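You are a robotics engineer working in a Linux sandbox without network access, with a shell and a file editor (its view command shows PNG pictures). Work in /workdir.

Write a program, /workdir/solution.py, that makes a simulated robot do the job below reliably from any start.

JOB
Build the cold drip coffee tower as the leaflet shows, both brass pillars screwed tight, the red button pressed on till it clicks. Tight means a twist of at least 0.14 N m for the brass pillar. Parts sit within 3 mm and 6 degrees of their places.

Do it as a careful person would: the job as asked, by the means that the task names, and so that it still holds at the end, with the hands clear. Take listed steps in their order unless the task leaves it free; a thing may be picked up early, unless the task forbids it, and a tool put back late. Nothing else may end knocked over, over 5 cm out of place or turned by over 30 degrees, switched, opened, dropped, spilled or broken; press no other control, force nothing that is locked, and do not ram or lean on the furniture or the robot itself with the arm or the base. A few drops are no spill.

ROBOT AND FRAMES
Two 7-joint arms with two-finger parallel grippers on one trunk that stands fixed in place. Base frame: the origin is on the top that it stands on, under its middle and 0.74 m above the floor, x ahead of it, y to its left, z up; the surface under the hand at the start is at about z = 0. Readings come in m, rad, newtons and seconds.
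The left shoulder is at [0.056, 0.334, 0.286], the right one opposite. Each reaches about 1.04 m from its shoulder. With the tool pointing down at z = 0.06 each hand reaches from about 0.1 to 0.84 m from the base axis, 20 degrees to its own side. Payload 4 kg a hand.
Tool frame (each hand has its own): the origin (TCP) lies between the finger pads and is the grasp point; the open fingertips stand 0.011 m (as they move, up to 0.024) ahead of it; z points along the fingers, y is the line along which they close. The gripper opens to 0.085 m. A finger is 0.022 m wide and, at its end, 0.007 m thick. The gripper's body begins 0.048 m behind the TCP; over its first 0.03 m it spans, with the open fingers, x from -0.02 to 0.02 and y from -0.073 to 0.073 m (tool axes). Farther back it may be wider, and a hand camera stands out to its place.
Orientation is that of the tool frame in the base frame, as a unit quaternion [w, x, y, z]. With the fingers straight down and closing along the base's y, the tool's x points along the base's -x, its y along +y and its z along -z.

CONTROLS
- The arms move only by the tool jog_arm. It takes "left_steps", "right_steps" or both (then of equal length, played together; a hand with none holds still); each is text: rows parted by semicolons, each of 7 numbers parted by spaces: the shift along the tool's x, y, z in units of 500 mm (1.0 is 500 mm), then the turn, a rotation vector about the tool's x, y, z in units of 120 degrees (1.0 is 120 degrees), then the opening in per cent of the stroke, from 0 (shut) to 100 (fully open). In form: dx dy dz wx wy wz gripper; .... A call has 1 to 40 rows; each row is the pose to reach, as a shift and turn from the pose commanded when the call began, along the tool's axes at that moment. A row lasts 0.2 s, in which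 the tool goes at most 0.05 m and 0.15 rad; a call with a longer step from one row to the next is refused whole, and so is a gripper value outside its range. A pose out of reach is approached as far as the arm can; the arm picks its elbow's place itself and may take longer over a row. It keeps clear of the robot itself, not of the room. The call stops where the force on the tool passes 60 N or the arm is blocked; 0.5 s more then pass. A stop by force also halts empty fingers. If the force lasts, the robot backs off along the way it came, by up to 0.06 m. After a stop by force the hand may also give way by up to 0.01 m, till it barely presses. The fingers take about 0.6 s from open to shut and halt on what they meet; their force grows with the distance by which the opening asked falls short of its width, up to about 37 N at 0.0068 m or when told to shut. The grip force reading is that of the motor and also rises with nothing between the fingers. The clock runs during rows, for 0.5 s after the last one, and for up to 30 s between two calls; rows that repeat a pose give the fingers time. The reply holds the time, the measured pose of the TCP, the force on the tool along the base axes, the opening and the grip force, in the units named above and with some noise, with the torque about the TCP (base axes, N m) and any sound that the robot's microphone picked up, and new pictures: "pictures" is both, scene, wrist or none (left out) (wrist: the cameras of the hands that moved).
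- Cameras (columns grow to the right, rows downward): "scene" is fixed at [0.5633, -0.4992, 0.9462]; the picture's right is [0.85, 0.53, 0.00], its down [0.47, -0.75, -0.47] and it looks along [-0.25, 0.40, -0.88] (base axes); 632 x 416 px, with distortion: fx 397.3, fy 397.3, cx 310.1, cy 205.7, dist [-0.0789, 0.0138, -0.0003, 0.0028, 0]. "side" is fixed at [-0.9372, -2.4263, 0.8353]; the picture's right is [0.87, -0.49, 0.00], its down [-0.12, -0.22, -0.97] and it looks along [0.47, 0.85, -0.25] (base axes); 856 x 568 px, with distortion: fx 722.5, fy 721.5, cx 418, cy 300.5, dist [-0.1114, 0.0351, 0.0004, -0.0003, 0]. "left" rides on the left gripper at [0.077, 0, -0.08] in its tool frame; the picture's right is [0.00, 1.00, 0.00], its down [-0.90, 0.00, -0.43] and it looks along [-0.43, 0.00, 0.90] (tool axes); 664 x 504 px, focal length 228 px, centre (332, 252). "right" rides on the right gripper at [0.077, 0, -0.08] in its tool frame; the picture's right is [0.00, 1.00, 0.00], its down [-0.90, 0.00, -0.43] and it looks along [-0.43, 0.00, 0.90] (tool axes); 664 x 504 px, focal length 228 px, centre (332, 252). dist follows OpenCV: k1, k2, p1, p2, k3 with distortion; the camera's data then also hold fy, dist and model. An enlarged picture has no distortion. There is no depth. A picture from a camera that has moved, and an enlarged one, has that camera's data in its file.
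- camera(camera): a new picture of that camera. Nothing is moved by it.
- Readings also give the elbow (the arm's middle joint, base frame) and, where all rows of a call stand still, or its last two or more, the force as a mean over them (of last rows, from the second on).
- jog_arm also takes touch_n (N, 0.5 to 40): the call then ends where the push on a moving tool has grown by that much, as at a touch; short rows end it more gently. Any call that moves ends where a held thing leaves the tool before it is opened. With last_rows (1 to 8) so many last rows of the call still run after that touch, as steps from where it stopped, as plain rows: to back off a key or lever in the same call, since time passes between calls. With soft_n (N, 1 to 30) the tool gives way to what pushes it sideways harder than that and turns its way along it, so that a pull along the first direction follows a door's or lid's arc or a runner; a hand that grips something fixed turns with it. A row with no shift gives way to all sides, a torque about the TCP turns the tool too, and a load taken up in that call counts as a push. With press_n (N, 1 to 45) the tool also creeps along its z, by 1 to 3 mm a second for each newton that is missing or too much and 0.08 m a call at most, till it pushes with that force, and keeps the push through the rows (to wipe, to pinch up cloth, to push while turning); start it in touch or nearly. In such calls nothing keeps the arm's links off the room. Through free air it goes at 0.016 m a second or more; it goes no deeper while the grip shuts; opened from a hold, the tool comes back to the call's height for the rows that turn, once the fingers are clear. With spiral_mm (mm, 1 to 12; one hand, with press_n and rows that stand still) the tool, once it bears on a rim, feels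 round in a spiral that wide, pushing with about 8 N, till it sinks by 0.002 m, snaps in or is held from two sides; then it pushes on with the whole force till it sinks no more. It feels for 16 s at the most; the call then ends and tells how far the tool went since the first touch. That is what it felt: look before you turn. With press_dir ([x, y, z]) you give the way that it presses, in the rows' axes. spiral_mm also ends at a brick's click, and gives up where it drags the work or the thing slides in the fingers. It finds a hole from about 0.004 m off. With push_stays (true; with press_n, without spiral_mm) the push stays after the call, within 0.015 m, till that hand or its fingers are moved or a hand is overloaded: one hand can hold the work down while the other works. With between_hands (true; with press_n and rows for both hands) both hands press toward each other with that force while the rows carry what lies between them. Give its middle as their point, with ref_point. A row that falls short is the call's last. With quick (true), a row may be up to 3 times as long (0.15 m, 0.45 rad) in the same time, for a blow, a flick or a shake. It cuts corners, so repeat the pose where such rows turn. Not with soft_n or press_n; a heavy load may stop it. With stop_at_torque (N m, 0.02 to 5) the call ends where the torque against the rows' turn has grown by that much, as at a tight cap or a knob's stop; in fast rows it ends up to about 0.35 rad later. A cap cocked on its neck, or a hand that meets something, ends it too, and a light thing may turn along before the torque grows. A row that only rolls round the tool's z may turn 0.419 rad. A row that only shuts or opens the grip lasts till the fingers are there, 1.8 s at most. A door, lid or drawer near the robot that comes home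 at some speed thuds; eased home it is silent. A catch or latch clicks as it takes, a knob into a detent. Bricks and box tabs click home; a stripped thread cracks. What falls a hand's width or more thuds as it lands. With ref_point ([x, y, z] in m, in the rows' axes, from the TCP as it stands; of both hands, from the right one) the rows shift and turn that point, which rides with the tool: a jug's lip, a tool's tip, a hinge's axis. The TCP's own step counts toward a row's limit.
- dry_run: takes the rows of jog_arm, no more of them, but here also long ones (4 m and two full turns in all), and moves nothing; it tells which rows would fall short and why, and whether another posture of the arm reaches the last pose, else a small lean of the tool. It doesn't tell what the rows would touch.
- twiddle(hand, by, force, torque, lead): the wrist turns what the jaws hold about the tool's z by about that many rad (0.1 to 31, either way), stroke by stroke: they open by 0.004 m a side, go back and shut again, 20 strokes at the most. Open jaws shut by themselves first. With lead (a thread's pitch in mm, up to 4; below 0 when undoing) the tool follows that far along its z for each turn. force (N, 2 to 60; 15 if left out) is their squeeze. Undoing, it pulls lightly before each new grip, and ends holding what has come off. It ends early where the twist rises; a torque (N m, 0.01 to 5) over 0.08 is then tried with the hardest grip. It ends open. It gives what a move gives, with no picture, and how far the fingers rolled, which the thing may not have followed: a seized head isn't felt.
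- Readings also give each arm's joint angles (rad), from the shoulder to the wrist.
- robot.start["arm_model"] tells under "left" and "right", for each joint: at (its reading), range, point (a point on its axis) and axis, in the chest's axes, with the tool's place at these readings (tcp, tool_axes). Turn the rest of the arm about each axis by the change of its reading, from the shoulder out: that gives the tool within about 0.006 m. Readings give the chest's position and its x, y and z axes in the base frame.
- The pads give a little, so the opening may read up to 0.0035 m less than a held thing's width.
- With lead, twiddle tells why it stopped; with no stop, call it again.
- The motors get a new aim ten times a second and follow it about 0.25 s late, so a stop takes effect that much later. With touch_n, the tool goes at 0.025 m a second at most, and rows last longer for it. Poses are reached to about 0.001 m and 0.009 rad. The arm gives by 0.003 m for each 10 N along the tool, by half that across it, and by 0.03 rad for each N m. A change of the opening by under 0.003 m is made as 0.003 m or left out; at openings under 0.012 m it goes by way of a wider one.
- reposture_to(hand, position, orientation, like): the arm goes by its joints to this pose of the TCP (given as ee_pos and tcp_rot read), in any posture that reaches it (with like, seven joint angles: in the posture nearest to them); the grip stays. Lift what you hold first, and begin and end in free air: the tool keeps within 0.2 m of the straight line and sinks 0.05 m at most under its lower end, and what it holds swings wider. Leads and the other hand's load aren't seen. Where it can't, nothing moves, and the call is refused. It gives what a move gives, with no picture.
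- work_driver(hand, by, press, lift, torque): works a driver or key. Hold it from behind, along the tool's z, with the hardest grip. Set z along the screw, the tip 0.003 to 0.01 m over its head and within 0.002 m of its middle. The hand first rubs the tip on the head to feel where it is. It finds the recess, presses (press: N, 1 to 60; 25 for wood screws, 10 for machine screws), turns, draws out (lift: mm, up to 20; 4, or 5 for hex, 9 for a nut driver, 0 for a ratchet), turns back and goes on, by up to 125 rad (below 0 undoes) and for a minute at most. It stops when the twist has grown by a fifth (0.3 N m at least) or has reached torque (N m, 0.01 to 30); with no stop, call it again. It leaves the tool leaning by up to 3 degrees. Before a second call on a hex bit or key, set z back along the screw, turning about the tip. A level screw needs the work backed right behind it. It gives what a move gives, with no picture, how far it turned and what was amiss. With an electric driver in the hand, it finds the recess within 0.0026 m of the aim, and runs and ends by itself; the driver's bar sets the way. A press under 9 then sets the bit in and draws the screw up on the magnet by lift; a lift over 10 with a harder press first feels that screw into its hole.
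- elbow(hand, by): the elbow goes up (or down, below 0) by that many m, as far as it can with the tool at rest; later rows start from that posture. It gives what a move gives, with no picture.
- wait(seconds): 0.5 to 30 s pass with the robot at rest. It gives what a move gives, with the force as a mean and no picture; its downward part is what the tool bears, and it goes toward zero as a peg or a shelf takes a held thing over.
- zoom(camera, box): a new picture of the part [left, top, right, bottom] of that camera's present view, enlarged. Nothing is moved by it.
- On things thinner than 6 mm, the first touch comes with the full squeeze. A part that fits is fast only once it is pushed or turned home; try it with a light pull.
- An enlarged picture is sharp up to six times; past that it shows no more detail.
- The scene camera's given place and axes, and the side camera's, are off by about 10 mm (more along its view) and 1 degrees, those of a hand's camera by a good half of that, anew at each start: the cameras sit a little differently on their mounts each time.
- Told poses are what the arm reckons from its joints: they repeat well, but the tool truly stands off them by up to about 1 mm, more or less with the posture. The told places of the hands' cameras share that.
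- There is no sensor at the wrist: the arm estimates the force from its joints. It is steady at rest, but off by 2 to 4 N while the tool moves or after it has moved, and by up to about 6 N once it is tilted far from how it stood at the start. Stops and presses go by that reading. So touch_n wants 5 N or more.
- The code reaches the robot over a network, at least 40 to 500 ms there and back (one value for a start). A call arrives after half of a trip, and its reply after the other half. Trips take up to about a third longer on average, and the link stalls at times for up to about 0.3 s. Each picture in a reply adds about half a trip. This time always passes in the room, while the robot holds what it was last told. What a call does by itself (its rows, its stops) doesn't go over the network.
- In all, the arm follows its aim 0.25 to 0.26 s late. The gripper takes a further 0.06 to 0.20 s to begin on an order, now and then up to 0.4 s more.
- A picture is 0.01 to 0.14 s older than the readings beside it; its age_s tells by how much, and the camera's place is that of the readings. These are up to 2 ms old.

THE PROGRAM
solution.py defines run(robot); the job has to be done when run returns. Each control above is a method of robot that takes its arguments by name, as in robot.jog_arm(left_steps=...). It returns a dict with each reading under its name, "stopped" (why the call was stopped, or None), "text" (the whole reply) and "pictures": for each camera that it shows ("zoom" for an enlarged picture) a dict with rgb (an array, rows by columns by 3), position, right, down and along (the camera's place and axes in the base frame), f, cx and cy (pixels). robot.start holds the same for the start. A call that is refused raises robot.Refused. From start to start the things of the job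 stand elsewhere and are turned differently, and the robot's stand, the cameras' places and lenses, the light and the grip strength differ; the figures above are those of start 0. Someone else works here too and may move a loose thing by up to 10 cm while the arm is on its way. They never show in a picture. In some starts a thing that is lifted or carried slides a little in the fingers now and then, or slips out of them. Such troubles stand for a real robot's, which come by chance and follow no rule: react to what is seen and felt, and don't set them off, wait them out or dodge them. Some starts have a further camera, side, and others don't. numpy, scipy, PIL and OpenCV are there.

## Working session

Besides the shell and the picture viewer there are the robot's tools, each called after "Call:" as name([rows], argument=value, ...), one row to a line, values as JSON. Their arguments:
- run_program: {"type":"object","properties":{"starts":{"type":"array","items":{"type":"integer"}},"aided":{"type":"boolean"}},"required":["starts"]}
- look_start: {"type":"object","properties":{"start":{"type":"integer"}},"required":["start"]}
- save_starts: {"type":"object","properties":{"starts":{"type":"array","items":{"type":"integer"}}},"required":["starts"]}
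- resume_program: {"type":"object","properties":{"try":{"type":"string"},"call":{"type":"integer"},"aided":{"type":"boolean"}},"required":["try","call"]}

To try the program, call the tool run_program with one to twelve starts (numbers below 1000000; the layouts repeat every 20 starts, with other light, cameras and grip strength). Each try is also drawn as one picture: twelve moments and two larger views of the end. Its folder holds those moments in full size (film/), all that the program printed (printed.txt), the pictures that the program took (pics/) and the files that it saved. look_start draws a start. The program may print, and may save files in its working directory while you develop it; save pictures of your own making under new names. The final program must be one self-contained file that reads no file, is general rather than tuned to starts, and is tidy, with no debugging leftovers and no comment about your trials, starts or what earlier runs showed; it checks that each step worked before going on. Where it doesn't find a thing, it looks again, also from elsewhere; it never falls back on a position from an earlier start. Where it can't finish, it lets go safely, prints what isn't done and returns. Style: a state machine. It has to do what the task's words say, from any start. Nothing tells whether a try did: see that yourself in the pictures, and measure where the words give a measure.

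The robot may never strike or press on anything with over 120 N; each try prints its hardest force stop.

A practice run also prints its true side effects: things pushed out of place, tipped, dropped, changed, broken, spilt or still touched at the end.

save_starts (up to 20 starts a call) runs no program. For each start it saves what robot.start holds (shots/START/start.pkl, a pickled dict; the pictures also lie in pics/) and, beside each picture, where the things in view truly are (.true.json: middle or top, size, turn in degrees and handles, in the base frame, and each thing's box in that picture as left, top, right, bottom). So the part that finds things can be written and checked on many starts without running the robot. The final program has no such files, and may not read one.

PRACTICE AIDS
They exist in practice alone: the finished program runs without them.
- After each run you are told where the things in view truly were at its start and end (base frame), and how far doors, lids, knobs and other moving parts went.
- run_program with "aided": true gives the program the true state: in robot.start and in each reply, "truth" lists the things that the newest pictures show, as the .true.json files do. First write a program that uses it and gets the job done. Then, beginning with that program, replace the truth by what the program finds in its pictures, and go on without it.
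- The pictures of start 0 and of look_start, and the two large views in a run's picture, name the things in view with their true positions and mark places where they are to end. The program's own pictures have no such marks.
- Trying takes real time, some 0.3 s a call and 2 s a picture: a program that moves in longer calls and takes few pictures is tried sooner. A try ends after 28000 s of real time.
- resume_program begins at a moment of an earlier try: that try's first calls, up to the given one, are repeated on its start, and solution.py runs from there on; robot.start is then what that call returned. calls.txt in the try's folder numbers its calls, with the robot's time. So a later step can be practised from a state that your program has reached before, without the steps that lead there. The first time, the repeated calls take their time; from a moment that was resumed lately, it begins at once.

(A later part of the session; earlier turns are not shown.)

```bash
cd /workdir; cat src/a_geometry.py src/b_chain.py src/g_arm.py src/h_room.py
```

```text
import copy
import enum
import itertools
from typing import NamedTuple

import cv2
import numpy as np
from scipy.spatial import ConvexHull, cKDTree
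from scipy.spatial.transform import Rotation

MM = 1e-3
EX, EY, UP = np.eye(3)
POINTING_DOWN = np.diag([-1.0, 1.0, -1.0])


# ------------------------------------------------------------------ geometry

def unit(v):
    v = np.asarray(v, float)
    return v / np.maximum(np.linalg.norm(v, axis=-1, keepdims=True), 1e-12)


def norm(v):
    return np.linalg.norm(v, axis=-1)


def turn(vector):
    """The rotation matrix (or matrices) of a rotation vector."""
    return Rotation.from_rotvec(vector).as_matrix()


def turn_vector(matrix):
    return Rotation.from_matrix(matrix).as_rotvec()


def wrap(angle, period=2 * np.pi):
    return (angle + period / 2) % period - period / 2


def angle_between(a, b):
    return float(np.arccos(np.clip(unit(a) @ unit(b), -1, 1)))


def shortest_turn(a, b):
    """The least rotation that takes direction a to direction b."""
    across = np.cross(a, b)
    if norm(across) < 1e-9:
        across = np.cross(a, EX if abs(unit(a)[0]) < 0.9 else EY)
    return turn(unit(across) * angle_between(a, b))


def heading(angle):
    return np.array([np.cos(angle), np.sin(angle), 0.0])


def ground_grid(low, high, step):
    """Points at z = 0 between two corners, as rows by columns by 3."""
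    x, y = (np.arange(a, b + step / 2, step) for a, b in zip(low, high))
    return np.stack(np.meshgrid(x, y, [0.0], indexing="ij"), axis=-1)[:, :, 0]


class Pose:
    """A rigid frame: origin p and axes R (as columns)."""

    def __init__(self, p=(0, 0, 0), R=None):
        self.p = np.array(p, float)
        self.R = np.eye(3) if R is None else np.array(R, float)

    def __mul__(self, other):
        return Pose(self.p + self.R @ other.p, self.R @ other.R)

    def inverse(self):
        return Pose(-self.R.T @ self.p, self.R.T)

    def apply(self, points):
        return np.asarray(points, float) @ self.R.T + self.p

    def local(self, points):
        return (np.asarray(points, float) - self.p) @ self.R

    def moved(self, shift):
        return Pose(self.p + shift, self.R)

    def lifted(self, height):
        return self.moved(UP * height)

    def turned(self, vector, about=None):
        about = self.p if about is None else about
        rotation = turn(vector)
        return Pose(about + rotation @ (self.p - about), rotation @ self.R)

    @property
    def axis(self):
        return self.R[:, 2]

    @property
    def yaw(self):
        return float(np.arctan2(self.R[1, 0], self.R[0, 0]))

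    @property
    def tilt(self):
        return angle_between(self.axis, UP)


def upright(p, yaw=0.0):
    return Pose(p, turn(UP * yaw))


def tool_axes(yaw, lean=0.0):
    """Fingers down, the camera looking toward yaw; lean tips the fingers that way too."""
    return turn(UP * yaw) @ turn(-EY * lean) @ POINTING_DOWN


# ---------------------------------------------------------------- kinematics

class Chain:
    """Forward and inverse kinematics of one arm, from the model that the robot gives."""

    def __init__(self, model, chest):
        self.points = chest.apply(model["point"])
        self.axes = unit(np.array(model["axis"]) @ chest.R.T)
        self.tool = chest * Pose(model["tcp"], Rotation.from_matrix(np.array(model["tool_axes"]).T).as_matrix())
        self.limits = np.array(model["range"])
        points, axes, p, R = self.forward(-np.array([model["at"]]))
        self.points, self.axes, self.tool = points[0], axes[0], Pose(p[0], R[0])
        self.signs = np.sign(self.axes.sum(axis=1))
        self.shoulder = np.append(self.points[0, :2], self.points[1, 2])
        self.upper, self.fore = np.diff(self.points[[1, 3, 5], 2])
        self.hand = self.tool.p[2] - self.points[5, 2]

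    def forward(self, q):
        """For postures q (n by 7): the joints' points and axes, the tool's place and axes."""
        n = len(q)
        turns = turn((q[:, :, None] * self.axes).reshape(-1, 3)).reshape(n, 7, 3, 3)
        R, t = np.tile(np.eye(3), (n, 1, 1)), np.zeros((n, 3))
        points, axes = np.empty((n, 7, 3)), np.empty((n, 7, 3))
        for j in range(7):
            points[:, j] = R @ self.points[j] + t
            axes[:, j] = R @ self.axes[j]
            R = R @ turns[:, j]
            t = points[:, j] - R @ self.points[j]
        return points, axes, R @ self.tool.p + t, R @ self.tool.R

    def step(self, q, p, R):
        """One least-motion step of postures q toward a pose, as the arm itself makes it."""
        points, axes, at, now = self.forward(q)
        error = np.hstack([p - at, turn_vector(R @ now.transpose(0, 2, 1))])
        J = np.concatenate([np.cross(axes, at[:, None] - points), axes], axis=2)
        gain = np.linalg.solve(J.transpose(0, 2, 1) @ J + 1e-5 * np.eye(6), error[:, :, None])
        return q + (J @ gain)[:, :, 0], norm(error)

    def follow(self, q, poses):
        """The postures that the arm takes along the poses, or None where it loses them."""
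        q, postures = np.array([q], float), []
        for pose in poses:
            for _ in range(3):
                q, error = self.step(q, pose.p, pose.R)
            if error[0] > 0.003:
                return None
            postures.append(q[0])
        return np.array(postures)

    def postures(self, pose):
        """Postures that reach the pose, for a range of elbow places."""
        reach = pose.p - self.hand * pose.axis - self.shoulder
        span = norm(reach)
        if not abs(self.upper - self.fore) + 0.05 < span < self.upper + self.fore - 0.015:
            return np.zeros((0, 7))
        along = reach / span
        side = unit(np.cross(UP + 1e-3 * EX, along))
        swivel = np.radians(np.arange(-100, 101, 12.5))[:, None]
        out = np.cos(swivel) * np.cross(along, side) + np.sin(swivel) * side
        ahead = (self.upper ** 2 - self.fore ** 2 + span ** 2) / (2 * span)
        elbow = ahead * along + np.sqrt(self.upper ** 2 - ahead ** 2) * out
        upper, fore = unit(elbow), unit(reach - elbow)
        hinge = unit(np.cross(upper, fore))
        first = self._euler(np.stack([np.cross(hinge, upper), hinge, upper], axis=2))
        last = self._euler(np.stack([np.cross(hinge, fore), hinge, fore], axis=1) @ pose.R @ self.tool.R.T)
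        bend = np.arccos(np.sum(upper * fore, axis=1))[:, None]
        q = np.hstack([first, bend, last])
        flipped = q * [1, -1, 1, 1, 1, 1, 1] + [np.pi, 0, np.pi, 0, 0, 0, 0]
        q = wrap(np.vstack([q, flipped]) * self.signs)
        for _ in range(3):
            q, error = self.step(q, pose.p, pose.R)
        return q[(error < 0.003) & (self.margin(q) > 0.05)]

    def margin(self, q):
        return np.minimum(q - self.limits[:, 0], self.limits[:, 1] - q).min(axis=-1)

    @staticmethod
    def _euler(R):
        """The angles of a z, y, z joint triple."""
        return np.stack([np.arctan2(R[:, 1, 2], R[:, 0, 2]), np.arccos(np.clip(R[:, 2, 2], -1, 1)),
                         np.arctan2(R[:, 2, 1], -R[:, 2, 0])], axis=1)


# ---------------------------------------------------------------------- arms

ROW_SHIFT, ROW_TURN, ROWS_A_CALL = 0.045, 0.14, 40
PICTURE = np.array([664.0, 504.0])
LINK_RADIUS = 0.055
TOUCH = 7.0
TRUNK = np.array([(0, 0, 0.03), (0.04, 0, 0.085), (-0.07, 0, 0.085)] + [(-0.03 * i, 0, 0.1 + 0.1 * i) for i in range(6)])


class Trouble(Exception):
    """Something did not go as it was meant to."""


class Slip(Trouble):
    """The held thing has left the fingers."""


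def link_balls(joints):
    """Middles of balls along the upper arm and the forearm, for the joints' points of one or more postures."""
    shares = np.linspace(0, 1, 8)[:, None]
    return np.concatenate([joints[..., a, None, :] * (1 - shares) + joints[..., b, None, :] * shares
                           for a, b in ((1, 3), (3, 5))], axis=-2)


class Arm:
    """One arm with its hand and camera: what it reads, what it holds and how it is moved."""

    def __init__(self, robot, side):
        start = robot.start
        self.robot, self.side, self.outward = robot, side, EY if side == "left" else -EY
        self.chain = Chain(start["arm_model"][side], Pose(start["chest position"], np.transpose(start["chest axes"])))
        self.column = self.chain.shoulder * [1, 1, 0] + UP * np.linspace(0, self.chain.shoulder[2], 8)[:, None]
        self.other, self.load, self.mount, self.gain = None, None, Pose(), 1.0
        self.take_in(start)
        self.aim, self.asked, self.elbow_up = self.pose, FULL_OPENING, False

    def take_in(self, reply):
        reading = {key[len(self.side) + 1:]: value for key, value in reply.items() if key.startswith(self.side)}
        w, x, y, z = reading["tcp_rot"]
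        self.pose = Pose(reading["ee_pos"], Rotation.from_quat([x, y, z, w]).as_matrix())
        self.posture, self.opening = np.array(reading["joint angles"]), reading["grip_width"]
        self.force = np.array(reading.get("mean force", reading["wrist_force"]))
        self.told = reply["text"]

    @property
    def held(self):
        """The load, where it is in the room."""
        return self.load.at(self.pose * self.load.pose)

    @property
    def joints(self):
        return self.chain.forward(self.posture[None])[0][0]

    def line(self, start, end, step=ROW_SHIFT, posture=None):
        """Poses along a straight move; from a given posture, the hand turns the way that its wrist has room."""
        swings = [shortest_turn(-UP, pose.axis) for pose in (start, end)]
        first, last = (Pose(R=swing.T @ pose.R @ POINTING_DOWN).yaw for swing, pose in zip(swings, (start, end)))
        swing, change, spin = turn_vector(swings[0]), np.subtract(*map(turn_vector, swings[::-1])), wrap(last - first)
        if posture is not None:
            a, b = (pose.p - self.chain.hand * pose.axis - self.chain.shoulder for pose in (start, end))
            sense = -self.outward[1]
            wrist = posture[6] + sense * (spin - np.arctan2(b[1], b[0]) + np.arctan2(a[1], a[0]))
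            spin += sense * (wrap(wrist) - wrist)
        count = int(max(norm(end.p - start.p) / step, (norm(change) + abs(spin)) / ROW_TURN)) + 1
        return [Pose(start.p + share * (end.p - start.p), turn(swing + share * change) @ tool_axes(first + share * spin))
                for share in np.arange(1, count + 1) / count]

    def jog(self, poses, opening=None, **options):
        """Goes through the poses, a row each. Returns why the robot stopped before their end, if it did."""
        self.asked = self.asked if opening is None else float(np.clip(opening, 0, FULL_OPENING))
        for i in range(0, len(poses), ROWS_A_CALL):
            start, part = self.aim, poses[i:i + ROWS_A_CALL]
            rows = [(*start.local(pose.p) / 0.5, *turn_vector(start.R.T @ pose.R) / np.radians(120),
                     100 * self.asked / FULL_OPENING) for pose in part]
            steps = ";".join(" ".join(f"{number:.6f}" for number in row) for row in rows)
            stop = self.command(self.robot.jog_arm, **{f"{self.side}_steps": steps}, **options)
            if stop and "row's line" in stop:
                self.aim = min(part, key=lambda pose: norm(pose.p - self.pose.p))
                along = unit(part[-1].p - start.p)
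                self.aim = self.aim.moved(along * (along @ (self.pose.p - self.aim.p)))
            if stop or "press_n" in options:
                return stop
            off, turned = self.pose.p - part[-1].p, turn_vector(self.pose.R @ part[-1].R.T)
            if norm(off) > 0.008 or norm(turned) > 0.06:
                return "it fell short"
            trust = min(0.3 + 2 * norm(part[-1].p - start.p), 0.7)
            self.aim = part[-1].turned(trust * turned).moved(trust * off)
        return None

    def command(self, control, **arguments):
        """Calls one of the robot's controls and goes on from where that leaves the hand."""
        reply = control(**arguments)
        self.take_in(reply)
        self.aim = self.pose
        if self.load and ("left the tool" in (reply["stopped"] or "") or self.opening < self.asked + 0.8 * MM):
            raise Slip(f"the {self.load.kind} slipped out of the fingers")
        return reply["stopped"]

    def travel(self, poses, opening=None, **options):
        """Goes through the poses in free air."""
        stop = self.jog(poses, opening, **options)
        if stop:
            raise Trouble(f"the {self.side} arm stopped: {stop}")

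    def go(self, goal, opening=None, step=ROW_SHIFT, **options):
        self.travel(self.line(self.aim, goal, step), opening, **options)

    def settle(self, goal, step=0.02, **options):
        """Goes to a pose nearby, and again while the arm misses it by more than its usual play."""
        for _ in range(4):
            self.go(goal, step=step, **options)
            if norm((goal.p - self.pose.p)[:2]) < 0.8 * MM and norm(turn_vector(self.pose.R.T @ goal.R)) < 0.009:
                break

    def lower(self, height, step=0.002, touch=TOUCH):
        """Goes straight down until the TCP is at a height. Tells whether the hand met something before."""
        return bool(self.jog(self.line(self.aim, self.aim.lifted(height - self.aim.p[2]), step), touch_n=touch))

    def grip(self, opening):
        self.jog([self.aim], opening)

    def raise_elbow(self):
        self.take_in(self.robot.elbow(hand=self.side, by=0.2))
        self.elbow_up = True

    def blocks(self):
        """Convex blocks that cover the arm, without its hand."""
        ball = 0.9 * LINK_RADIUS * unit(np.array(list(np.ndindex(3, 3, 3))) - 1.0)
        return [middle + ball for middle in (*self.column, *link_balls(self.joints))]

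    def calibrate_camera(self):
        """Learns where the camera sits and how it renders colours. The hand has to be open."""
        pictures = [self.picture(), self.picture(PICTURE * [0.5, 0.75], 2)]
        self.mount, _ = calibrate([View(picture, opening=self.opening) for picture in pictures])
        self.gain = white_balance(View(pictures[0], self.mount, self.opening))

    def picture(self, middle=PICTURE / 2, times=1):
        if times <= 1:
            return self.robot.camera(camera=self.side)["pictures"][self.side]
        half = PICTURE / 2 / times
        middle = np.clip(middle, half, PICTURE - half)
        box = [float(edge) for edge in (*(middle - half), *(middle + half))]
        return self.robot.zoom(camera=self.side, box=box)["pictures"]["zoom"]

    def look(self, point=None, radius=None, load=True):
        """A new view: the whole one, or an enlarged one of a ball round a point. With load, that counts as in the way."""
        if point is None:
            picture = self.picture()
        else:
            seen = (self.pose * HAND_CAMERA * self.mount).local(point)
            depth = max(seen[2], 0.03)
            picture = self.picture(PICTURE / 2 + 228 * seen[:2] / depth, min(6, 1.1 * depth ** 2 / norm(seen) / radius))
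        other_hand = self.other.pose.apply(box_corners(*hand_boxes(self.other.opening)))
        trunk = TRUNK[:, None] + box_corners(np.zeros((1, 3)), np.full((1, 3), 0.045))
        view = View(picture, self.mount, self.opening, self.gain, [*self.blocks(), *self.other.blocks(), *other_hand, *trunk])
        return view.masked(self.held) if load and self.load else view


# ------------------------------------------------------------------ planning

TRAVEL_HEIGHT = 0.13
TRAVEL_GAP = 0.015
SLIDE = 0.025


class Room:
    """All that one arm has to keep clear of, and the ways between it."""

    def __init__(self, arm, things, walls, alone=False):
        self.arm, self.things, self.walls = arm, things, walls
        other = arm.other
        hand = other.pose.apply([(0, -0.035, -0.01), (0, 0.035, -0.01), (0, -0.04, -0.06), (0, 0.04, -0.06),
                                 (0.06, 0, -0.11), (0.03, 0, -0.16), (0, 0, -0.11), (0, 0, -0.21), (0, 0, -0.26)])
        self.balls = np.concatenate([TRUNK, other.column, *([] if alone else [link_balls(other.joints), hand])])
        solid = [thing.pose.apply(thing.shape.points) for thing in things if thing.kind != "mat"]
        balls = np.concatenate([self.balls, arm.column])
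        self.points = np.concatenate([balls, *solid])
        self.radii = LINK_RADIUS * (np.arange(len(self.points)) < len(balls))
        self.tree = cKDTree(np.concatenate([[(0, 0, -1)], *solid]))

    def gap(self, pose, opening, load=None, floor=-1.0):
        """How far the hand at a pose keeps from all above the floor, but for the table and the mats.

        A load counts too, with the room that it would take if it slid down in the fingers.
        """
        middles, halves = hand_boxes(opening)
        near = (norm(self.points - pose.apply((0.02, 0, -0.13))) < 0.27) & (self.points[:, 2] + self.radii > floor)
        points, radii = pose.local(self.points[near]), self.radii[near]
        beyond = np.abs(points[:, None] - middles) - halves
        gaps = (norm(np.maximum(beyond, 0)) + np.minimum(beyond.max(axis=2), 0)).min(axis=1, initial=1)
        if load:
            for slide in (0, SLIDE):
                points = (pose * load.pose).lifted(-slide).local(self.points[near]) - load.shape.middle
                gaps = np.minimum(gaps, np.maximum(load.shape.outside(points), np.abs(points[:, 2]) - load.shape.middle[2]))
        return min((gaps - radii).min(initial=0.1), (self.walls - hand_corners(pose, opening)[:, :2]).min())

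    def headroom(self, pose, opening):
        """How far the hand at a pose keeps above the table and the mats."""
        corners = hand_corners(pose, opening)
        return (corners[:, 2] - support_height(self.things, corners, "hand")).min()

    def follows(self, posture, poses):
        """The posture in which the arm ends if it can go through the poses with room to spare, else None."""
        postures = self.arm.chain.follow(posture, poses)
        if postures is None:
            return None
        margins = self.arm.chain.margin(postures)
        links = link_balls(self.arm.chain.forward(postures)[0])[:, 2:].reshape(-1, 3)
        gap = min(self.tree.query(links)[0].min(), (self.walls - links[:, :2]).min(), links[:, 2].min(),
                  norm(links[:, None] - self.balls).min() - LINK_RADIUS) - LINK_RADIUS
        free = margins.min() > min(0.06, self.arm.chain.margin(posture) - 0.01) and margins[-1] > 0.06
        return postures[-1] if free and gap > 0.025 else None

    def route(self, goal, opening, onward=()):
        """The rows of a free way to a pose, from which the arm can go on to the onward poses; or None."""
        arm, start = self.arm, self.arm.aim
        least = min(TRAVEL_GAP, *(self.gap(pose, opening, arm.load) - MM for pose in (start, goal)))
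        hang = max(0.025, start.p[2] - arm.held.bottom if arm.load else 0)
        hub = 0.36 * EX + 0.22 * arm.outward
        for height in np.arange(TRAVEL_HEIGHT + hang, 0.46, 0.05):
            first, last = (pose.lifted(max(0, height - pose.p[2])) for pose in (start, goal))
            for middle in ([], [Pose(hub + UP * max(first.p[2], last.p[2]), first.R)]):
                rows = self._rows([start, first, *middle, last, goal], onward)
                if rows and all(self.gap(pose, opening, arm.load) > least for pose in rows):
                    return rows
        return None

    def _rows(self, corners, onward):
        """The rows from corner to corner, if the arm can follow them."""
        rows, posture, corners = [], self.arm.posture, [*corners, *onward]
        for i, (start, end) in enumerate(zip(corners, corners[1:])):
            if norm(end.p - start.p) + norm(end.R - start.R).sum() < 1e-6:
                continue
            leg = self.arm.line(start, end, 0.04, posture)
            posture = self.follows(posture, leg)
            if posture is None:
                return None
            if i < len(corners) - len(onward) - 1:
                rows += [*leg, end]
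        return rows[:-1] or [corners[0]]
```

```bash
cd /workdir; cat src/i_steps.py src/j_scene.py src/k_plans.py src/l_lookout.py
```

```text
# ------------------------------------------------------------ leaflet's steps

class Grip(NamedTuple):
    """How a part is taken, in mm: the finger tips' height on it, its width there, and how much less is asked."""
    tips: float
    width: float
    squeeze: float = 8


GRIPS = {
    "coaster": Grip(3.5, 58), "carafe": Grip(16, 56), "collar": Grip(6, 46, 5), "deck": Grip(-2, 60),
    "pillar": Grip(30, 18), "chamber": Grip(22, 42), "filter": Grip(35, 12), "spreader": Grip(6, 46),
    "finial": Grip(3, 18), "seat": Grip(28, 19.6), "rod": Grip(40, 5.2), "tank": Grip(18, 58),
    "lid": Grip(12, 19.6), "button": Grip(4, 16),
}


class Mate(NamedTuple):
    """The spot that takes a part: on what an earlier step built, where on that (mm) and how far round it to look."""
    step: str
    x: float
    z: float
    radius: float

    @property
    def focus(self):
        return np.array([self.x, 0, self.z]) * MM, self.radius * MM


class Step(NamedTuple):
    """A part and its mates. In mm: how far below them it ends, over how much of that way it is guided,
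    and how far short of its place it stands after a light push. A gate is a mate that it passes on its way."""
    name: str
    kind: str
    mates: tuple
    depth: float
    guided: float
    short: float = 0
    gate: Mate = None


STUDS = Mate("base", -SPAN, 121, 24), Mate("base", SPAN, 121, 24)
PINS = Mate("first pillar", 0, 87, 24), Mate("second pillar", 0, 87, 24)
CHAMBER_RIM = Mate("chamber", 0, 52, 26)
ROD_TIP = Mate("rod", 0, 85, 14)
STEPS = (
    Step("coaster", "coaster", (Mate("base", 0, 20.3, 38),), 2.3, 2.3),
    Step("carafe", "carafe", (Mate("coaster", 0, 9, 32),), 2.8, 2.8),
    Step("collar", "collar", (Mate("carafe", 0, 56, 26),), 6, 6),
    Step("lower deck", "deck", STUDS, 21, 21),
    Step("first pillar", "pillar", STUDS[:1], 13, 13, 4.5),
    Step("second pillar", "pillar", STUDS[1:], 13, 13, 4.5),
    Step("chamber", "chamber", (Mate("lower deck", 0, 8, 45),), 14, 14),
    Step("filter", "filter", (CHAMBER_RIM,), 48, 48),
    Step("spreader", "spreader", (CHAMBER_RIM,), 6, 6),
    Step("upper deck", "deck", PINS, 20.2, 20.2),
    Step("first finial", "finial", PINS[:1], 12.2, 12.2),
    Step("second finial", "finial", PINS[1:], 12.2, 12.2),
    Step("seat", "seat", (Mate("upper deck", 0, 8, 45),), 22.2, 22.2),
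    Step("rod", "rod", (Mate("seat", 0, 40, 18),), 27, 27),
    Step("tank", "tank", (Mate("seat", 0, 40, 32),), 13.8, 13.8),
    Step("lid", "lid", (Mate("tank", 0, 46, 33),), 7, 7, gate=ROD_TIP),
    Step("button", "button", (ROD_TIP,), 10, 10, 3),
)
LID_BORE = 6 * MM


# ----------------------------------------------------------------- the table

SURE, LIKELY = 0.4, 0.25
SEARCH_ORDER = ("leaflet mat mat base deck deck coaster tank collar chamber spreader seat pillar pillar filter "
                "finial finial button lid stand carafe ring").split()


class Scene:
    """What is known of the table: the things that stay, the loose parts and the tower as far as it is built."""

    def __init__(self):
        self.fixed, self.loose, self.tower = [], [], {}
        self.low, self.high = np.array([-0.06, -0.6]), np.array([0.66, 0.62])

    def things(self, *without):
        return [thing for thing in (*self.fixed, *self.loose, *self.tower.values()) if thing not in without]

    def room(self, arm, *without, alone=False):
        """The room that an arm has; alone, the other arm is thought away."""
        return Room(arm, self.things(*without), self.high + 0.01, alone)

    def add(self, thing):
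        if thing.kind == "stand":
            self.fixed.append(Thing("socket", thing.pose))
            self.loose.append(Thing("rod", thing.pose))
        elif thing.kind == "base":
            self.tower["base"] = thing
        else:
            (self.loose if thing.kind in GRIPS else self.fixed).append(thing)

    def relocate(self, thing, pose):
        """Notes a loose thing's new pose, turned about its axis as little as its shape allows."""
        if thing.shape.round:
            pose = Pose(pose.p, shortest_turn(thing.pose.axis, pose.axis) @ thing.pose.R)
        else:
            pose = pose * upright((0, 0, 0), np.pi * (pose.R[:, 0] @ thing.pose.R[:, 0] < 0))
        thing.pose = pose

    def around(self, place, radius):
        """The corners of the piece of table round a place."""
        return np.maximum(place[:2] - radius, self.low), np.minimum(place[:2] + radius, self.high)

    @property
    def platform(self):
        """The highest board of the tower."""
        return [thing for thing in self.tower.values() if not thing.shape.round][-1]

    @property
    def top(self):
        return max(thing.top for thing in self.tower.values())

    def move_tower(self, thing, pose):
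        """Takes the whole tower along with one of its parts, which was seen at a new pose."""
        change = pose * thing.pose.inverse()
        for part in self.tower.values():
            part.pose = change * part.pose

    def spots(self, step):
        """Where the step's mates are."""
        return [self.tower[mate.step].pose.apply(mate.focus[0]) for mate in step.mates]

    def seated(self, step, spots):
        """The pose in which the step's part ends."""
        yaw = np.arctan2(*(spots[-1] - spots[0])[1::-1])
        return upright(np.mean(spots, axis=0) - UP * step.depth * MM, yaw)


# --------------------------------------------------------- choosing the grips

LEANS = (0,), (-17, 17), (-34, 34), (-50,)
LET_GO = 0.012


class Plan(NamedTuple):
    """How a part is to be taken: the hand's pose in the part's frame, and its opening on the way there."""
    hold: Pose
    opening: float


def hold_on(kind, spin, lean):
    """The tool's pose in the frame of a part that it grips, spun about the part's axis and leaning from it."""
    grip, axes = GRIPS[kind], tool_axes(spin, lean)
    tips = np.array([np.clip(lean / 0.5, -1, 1) * 7 * MM, 0, finger_reach(grip.width * MM)])
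    return Pose(UP * (grip.tips + 4.5 * abs(np.sin(lean))) * MM - axes @ tips, axes)


def spins_of(kind):
    return np.radians(np.arange(0, 360, 10 if SHAPES[kind].round else 180))


def drawn_back(pose, height):
    """The pose, drawn back along its fingers until their tips are at a height."""
    return pose.moved(pose.axis * max(0, height + 0.025 - pose.p[2]) / pose.axis[2])


def turning(arm, goal):
    """What it costs the arm to turn its hand to a pose: the turn itself, and nearness to the wrist's limit."""
    reach = goal.p - arm.chain.hand * goal.axis - arm.chain.shoulder
    yaw = Pose(R=shortest_turn(goal.axis, -UP) @ goal.R @ POINTING_DOWN).yaw
    wrist = wrap(yaw - np.arctan2(reach[1], reach[0]) - np.pi) * -arm.outward[1]
    return 0.4 * abs(wrist - arm.posture[6]) + 3 * max(0, abs(wrist) - 2.1)


def best_first(costed, count=24):
    return [each for _, each in sorted(costed, key=lambda pair: pair[0])[:count]]


def grips(room, part, leans):
    """The ways to take the part that leave the hand room, the best first."""
    arm, width, plans = room.arm, GRIPS[part.kind].width * MM, []
    for lean, spin in itertools.product(np.radians(leans), spins_of(part.kind)):
        hold = hold_on(part.kind, spin, lean)
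        grasp = part.pose * hold
        if room.headroom(grasp, width) < MM or not len(arm.chain.postures(grasp)):
            continue
        for slack in (0.024, 0.012):
            opening = min(width + slack, FULL_OPENING)
            gap = min(room.gap(grasp, width), *(room.gap(grasp.moved(-back * grasp.axis), opening)
                                                for back in (0, 0.02, 0.045, 0.08)))
            if gap > 0.002:
                plans.append((turning(arm, grasp) + (0.024 - slack) * 150 - 300 * min(gap, 0.015), Plan(hold, opening)))
    return best_first(plans)


def placings(room, place, floor=0.0):
    """The poses of the hand, with its load at a place, that leave it room, the best first.

    The hand goes no lower than the floor.
    """
    arm, found = room.arm, []
    for spin in spins_of(arm.load.kind):
        hand = place.turned(UP * spin) * arm.load.pose.inverse()
        tips = hand_corners(hand, arm.opening)[:, 2].min()
        low, tips = hand.lifted(max(0, floor - tips)), max(tips, floor)
        if room.headroom(low, arm.opening) < MM or not len(arm.chain.postures(low)):
            continue
        gap = min(room.gap(low.lifted(up), opening, floor=tips + 2 * MM)
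                  for up in (0, 0.015, 0.03, 0.06) for opening in (arm.opening, arm.opening + LET_GO))
        if gap > 0.002:
            found.append((turning(arm, hand) - 400 * min(gap, 0.012), hand))
    return best_first(found)


def free_places(scene, arm, part):
    """Level places, well within the arm's reach and far from other things, where a part can be put for a while."""
    places = ground_grid((0.14, scene.low[1] + 0.1), scene.high - 0.08, 0.02).reshape(-1, 3)
    things = scene.things(part)
    solid = np.concatenate([thing.pose.apply(thing.shape.points)[:, :2] for thing in things if thing.kind != "mat"])
    room = cKDTree(solid).query(places[:, :2])[0] - part.shape.size
    for mat in (thing for thing in things if thing.kind == "mat"):
        room[np.abs(mat.shape.outside(mat.pose.local(places))) < part.shape.size + 0.01] = 0
    reach = norm((places - arm.chain.shoulder)[:, :2])
    places[:, 2] = support_height(things, places, "part")
    cost = norm(places - part.middle) - 8 * np.minimum(room, 0.08)
    return best_first(zip(cost[(room > 0.03) & (np.abs(reach - 0.42) < 0.12)],
                          places[(room > 0.03) & (np.abs(reach - 0.42) < 0.12)]), 8)


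# ------------------------------------------------------------------- looking

SURVEY_POSES = {"right": ((0.40, -0.08, -20), (0.47, -0.33, -45), (0.27, -0.42, -110), (0.20, -0.13, -70)),
                "left": ((0.38, 0.14, 15), (0.47, 0.33, 45), (0.19, 0.18, 70))}
MOVED_AT_MOST = 0.13


def camera_at(place, yaw, lean):
    """The pose of the tool that has its camera at a place."""
    axes = tool_axes(yaw, lean)
    return Pose(place - axes @ HAND_CAMERA.p, axes)


class Lookout:
    """Takes the pictures, and keeps the scene true to them."""

    def __init__(self, arms, scene):
        self.arms, self.scene = arms, scene

    # ................................................... placing the cameras

    def bring(self, arm, goal, gap=TRAVEL_GAP):
        """Brings an empty hand to a pose, if there is a free way."""
        if norm(goal.p - arm.aim.p) < 0.04 and norm(goal.R - arm.aim.R).sum() < 0.3:
            return True
        room = self.scene.room(arm)
        rows = room.gap(goal, FULL_OPENING) > gap and room.route(goal, FULL_OPENING)
        if rows:
            arm.travel(rows, FULL_OPENING)
        return bool(rows)

    def park(self, arm):
        """Puts an idle hand high up on its own side."""
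        return any(self.bring(arm, camera_at(np.array([x, 0, 0.42]) + y * arm.outward, arm.outward[1] * 0.8, 0))
                   for x, y in ((0.45, 0.36), (0.36, 0.42), (0.4, 0.26)))

    def watch(self, arm, spot):
        """Puts an idle hand aside, where its camera sees a spot of the tower."""
        posts = self.scene.tower["base"].pose.yaw
        bearings = arm.outward[1] * np.radians([90, 75, 105, 60])
        return any(self.bring(arm, camera_at(spot * [1, 1, 0] + 0.33 * heading(bearing) + UP * max(0.23, spot[2] + 0.1),
                                             bearing + np.pi, np.radians(22)), 0.025)
                   for bearing in sorted(bearings, key=lambda bearing: abs(np.sin(bearing - posts)) < 0.35))

    def overview(self):
        """Views of the whole table from above."""
        views = []
        for arm in self.arms:
            if len(self.scene.things()):
                self.park(arm.other)
            for x, y, yaw in SURVEY_POSES[arm.side]:
                place = np.array([x, y, 0.4])
                if self.bring(arm, camera_at(place, np.radians(yaw), np.radians(-8)), 0):
                    if not arm.elbow_up:
                        arm.raise_elbow()
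                    views += [arm.look(), arm.look(place * [1, 1, 0], 0.2)]
        return views

    def look_closer(self, thing):
        """An enlarged view of a thing from above, by a free hand."""
        arms = sorted(self.arms, key=lambda arm: norm(arm.chain.shoulder - thing.middle))
        for arm in (arm for arm in arms if not arm.load):
            seen, yaw = (arm.pose * HAND_CAMERA).local(thing.middle), Pose(R=arm.pose.R @ POINTING_DOWN).yaw
            in_view = seen[2] < 0.3 and abs(seen[0]) < 0.6 * seen[2] and -0.9 * seen[2] < seen[1] < 0.1 * seen[2]
            if in_view or any(self.bring(arm, camera_at(thing.middle * [1, 1, 0] + UP * 0.28 - 0.05 * heading(way), way, 0))
                              for way in yaw + np.radians([0, 45, -45, 90, -90, 135, -135, 180])):
                return [arm.look(thing.middle, thing.shape.size + 0.015)]
        return []

    # ............................................................ loose parts

    def survey(self):
        """Finds all that stands on the table."""
        scene, views = self.scene, self.overview()
        scene.low, scene.high = table_bounds(views)
        for kind in SEARCH_ORDER:
            thing = self.seek(kind, views, scene.low, scene.high, scene.things())
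            if thing:
                scene.add(thing)

    def seek(self, kind, views, low, high, others, fallen=False):
        """Finds a thing between two corners of the table; where the views leave doubt, it looks closer."""
        for _ in range(3):
            thing, sure = Search(kind, views, others).best(low, high, fallen)
            if sure >= SURE:
                return thing
            if sure < 0.15 or kind in ("leaflet", "mat"):
                return None
            closer = self.look_closer(thing)
            thing, sure = Search(kind, closer, others).near(thing, fallen) if closer else (thing, sure)
            if sure >= 0.32:
                return thing
            others = [*others, thing]
        return None

    def recheck(self, arm, part):
        """Looks whether a part and its neighbours are in their places. Tells whether one of them has moved."""
        scene, whole, changed = self.scene, arm.look(), False
        closer = [arm.look(part.middle, part.shape.size + 0.015)]
        seen, sure = Search(part.kind, closer, scene.things(part)).near(part, part.pose.tilt > 0.6)
        missing = [part] if sure < LIKELY else []
        if not missing:
            changed = norm(seen.middle - part.middle) > 0.008 or angle_between(seen.pose.axis, part.pose.axis) > 0.1
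            scene.relocate(part, seen.pose)
        missing += [thing for thing in scene.loose if thing is not part and norm(thing.middle - part.middle) < 0.22
                    and is_gone(thing, whole, scene.things(thing))]
        for thing in missing:
            seen = self.seek(thing.kind, [whole], *scene.around(thing.middle, MOVED_AT_MOST), scene.things(thing))
            if seen:
                changed |= thing is part or norm(seen.middle - thing.middle) > 0.008
                scene.relocate(thing, seen.pose)
            elif thing is part:
                scene.loose.remove(part)
                raise Trouble("it is no longer where it was")
        return changed

    def find_anew(self, kind, last_seen=None):
        """Looks for a lost part: round where it was last, then all over the table."""
        scene = self.scene
        if last_seen is not None:
            probe = Thing("deck", upright(last_seen * [1, 1, 0]))
            self.look_closer(probe)
            views = [arm.look() for arm in self.arms] + [arm.look(probe.middle, 0.12) for arm in self.arms]
            thing = self.seek(kind, views, *scene.around(last_seen, 0.16), scene.things(), True)
            if thing:
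                return thing
        return self.seek(kind, self.overview(), scene.low, scene.high, scene.things(), True)

    # .............................................................. the tower

    def track_tower(self, arm):
        """Brings the tower's known place up to date. Tells whether it has moved much."""
        scene, platform = self.scene, self.scene.platform
        others = scene.things(platform)
        views = [arm.look(platform.middle, 0.1)]
        seen = fit(platform, views, leeway_of([0.003, 0.003, 0.001], 0, 0.04), others)
        if evidence(seen, views, others) > 0.15:
            scene.move_tower(platform, seen.pose)
            return False
        search = Search(platform.kind, [arm.look()], [*scene.fixed, *scene.loose], platform.pose.p[2])
        seen, sure = search.best(*scene.around(platform.middle, MOVED_AT_MOST))
        if sure < LIKELY:
            raise Trouble("the tower is not to be seen")
        scene.move_tower(platform, seen.pose.turned(UP * np.pi * (seen.pose.R[:, 0] @ platform.pose.R[:, 0] < 0)))
        return True

    def measure_mate(self, arm, mate):
        """Where the mate's spot is, from close by."""
        thing = self.scene.tower[mate.step]
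        point, radius = mate.focus
        views, spread = [arm.look(thing.pose.apply(point), radius + 0.005)], 0.003 if thing.kind == "rod" else 0.001
        seen = fit(thing, views, leeway_of([spread, spread, 0.0007]), self.scene.things(thing), mate.focus)
        return seen.pose.apply(point)

    def side_view(self, arm, thing):
        """The other hand's view of a thing over the tower, shifted to agree with this hand's measure of the tower."""
        platform = self.scene.platform
        view = arm.other.look((thing.middle + platform.middle) / 2, norm(thing.middle - platform.middle) / 2 + 0.06)
        seen = fit(platform, [view.masked(thing)], leeway_of(0.002), self.scene.things(platform))
        return view.shifted(platform.pose.p - seen.pose.p)

    def measure_load(self, arm, from_side=False):
        """Sees whether the part has slid in the fingers; with the other hand's view, also just how it sits there."""
        held, others, found = arm.held, self.scene.things(), []
        views = [arm.look(held.middle - 0.008 * UP, held.shape.size + 0.016, load=False)]
        views += [self.side_view(arm, held)] if from_side else []
        closing = unit(arm.pose.R[:, 1] * [1, 1, 0])
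        axes = np.column_stack([np.cross(closing, UP), closing, UP])
        lever = held.middle - held.pose.apply(UP * (GRIPS[held.kind].tips + 4) * MM)
        for slide in (0, 0.004, 0.011, 0.019):
            loose = slide or from_side
            leeway = leeway_of(np.array([0.7 if loose else 0.4, 0.4, 2.2 if loose else 0.6]) * MM,
                               [0.006, 0.06 if slide else 0.02], 0.005 * (not held.shape.round), axes, lever)
            seen = fit(held.at(held.pose.lifted(-slide)), views, leeway, others)
            found.append((0.06 * bool(slide) - evidence(seen, views, others), (seen, loose)))
        seen, changed = best_first(found)[0]
        if changed:
            arm.load = held.at(arm.pose.inverse() * seen.pose)

    def inspect(self, arm, part):
        """The part as both hands see it near its place on the tower, and how surely."""
        views, others = [arm.look(part.middle, part.shape.size + 0.008), self.side_view(arm, part)], self.scene.things()
        seen = fit(part, views, leeway_of([0.0015, 0.0015, 0.003], 0.04, 0.02 * (not part.shape.round)), others)
        return seen, evidence(seen, views, others)


def is_gone(thing, view, others):
    """Whether the view shows the thing's place plainly, without the thing."""
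    skin = thing.pose.apply(thing.shape.skin(thing.pose.local(view.camera.p)))
    if len(skin) == 0 or in_sight(view, skin, others).mean() < 0.8:
        return False
    return evidence(fit(thing, [view], leeway_of([0.002, 0.002, 0.001]), others), [view], others) < 0.15
```

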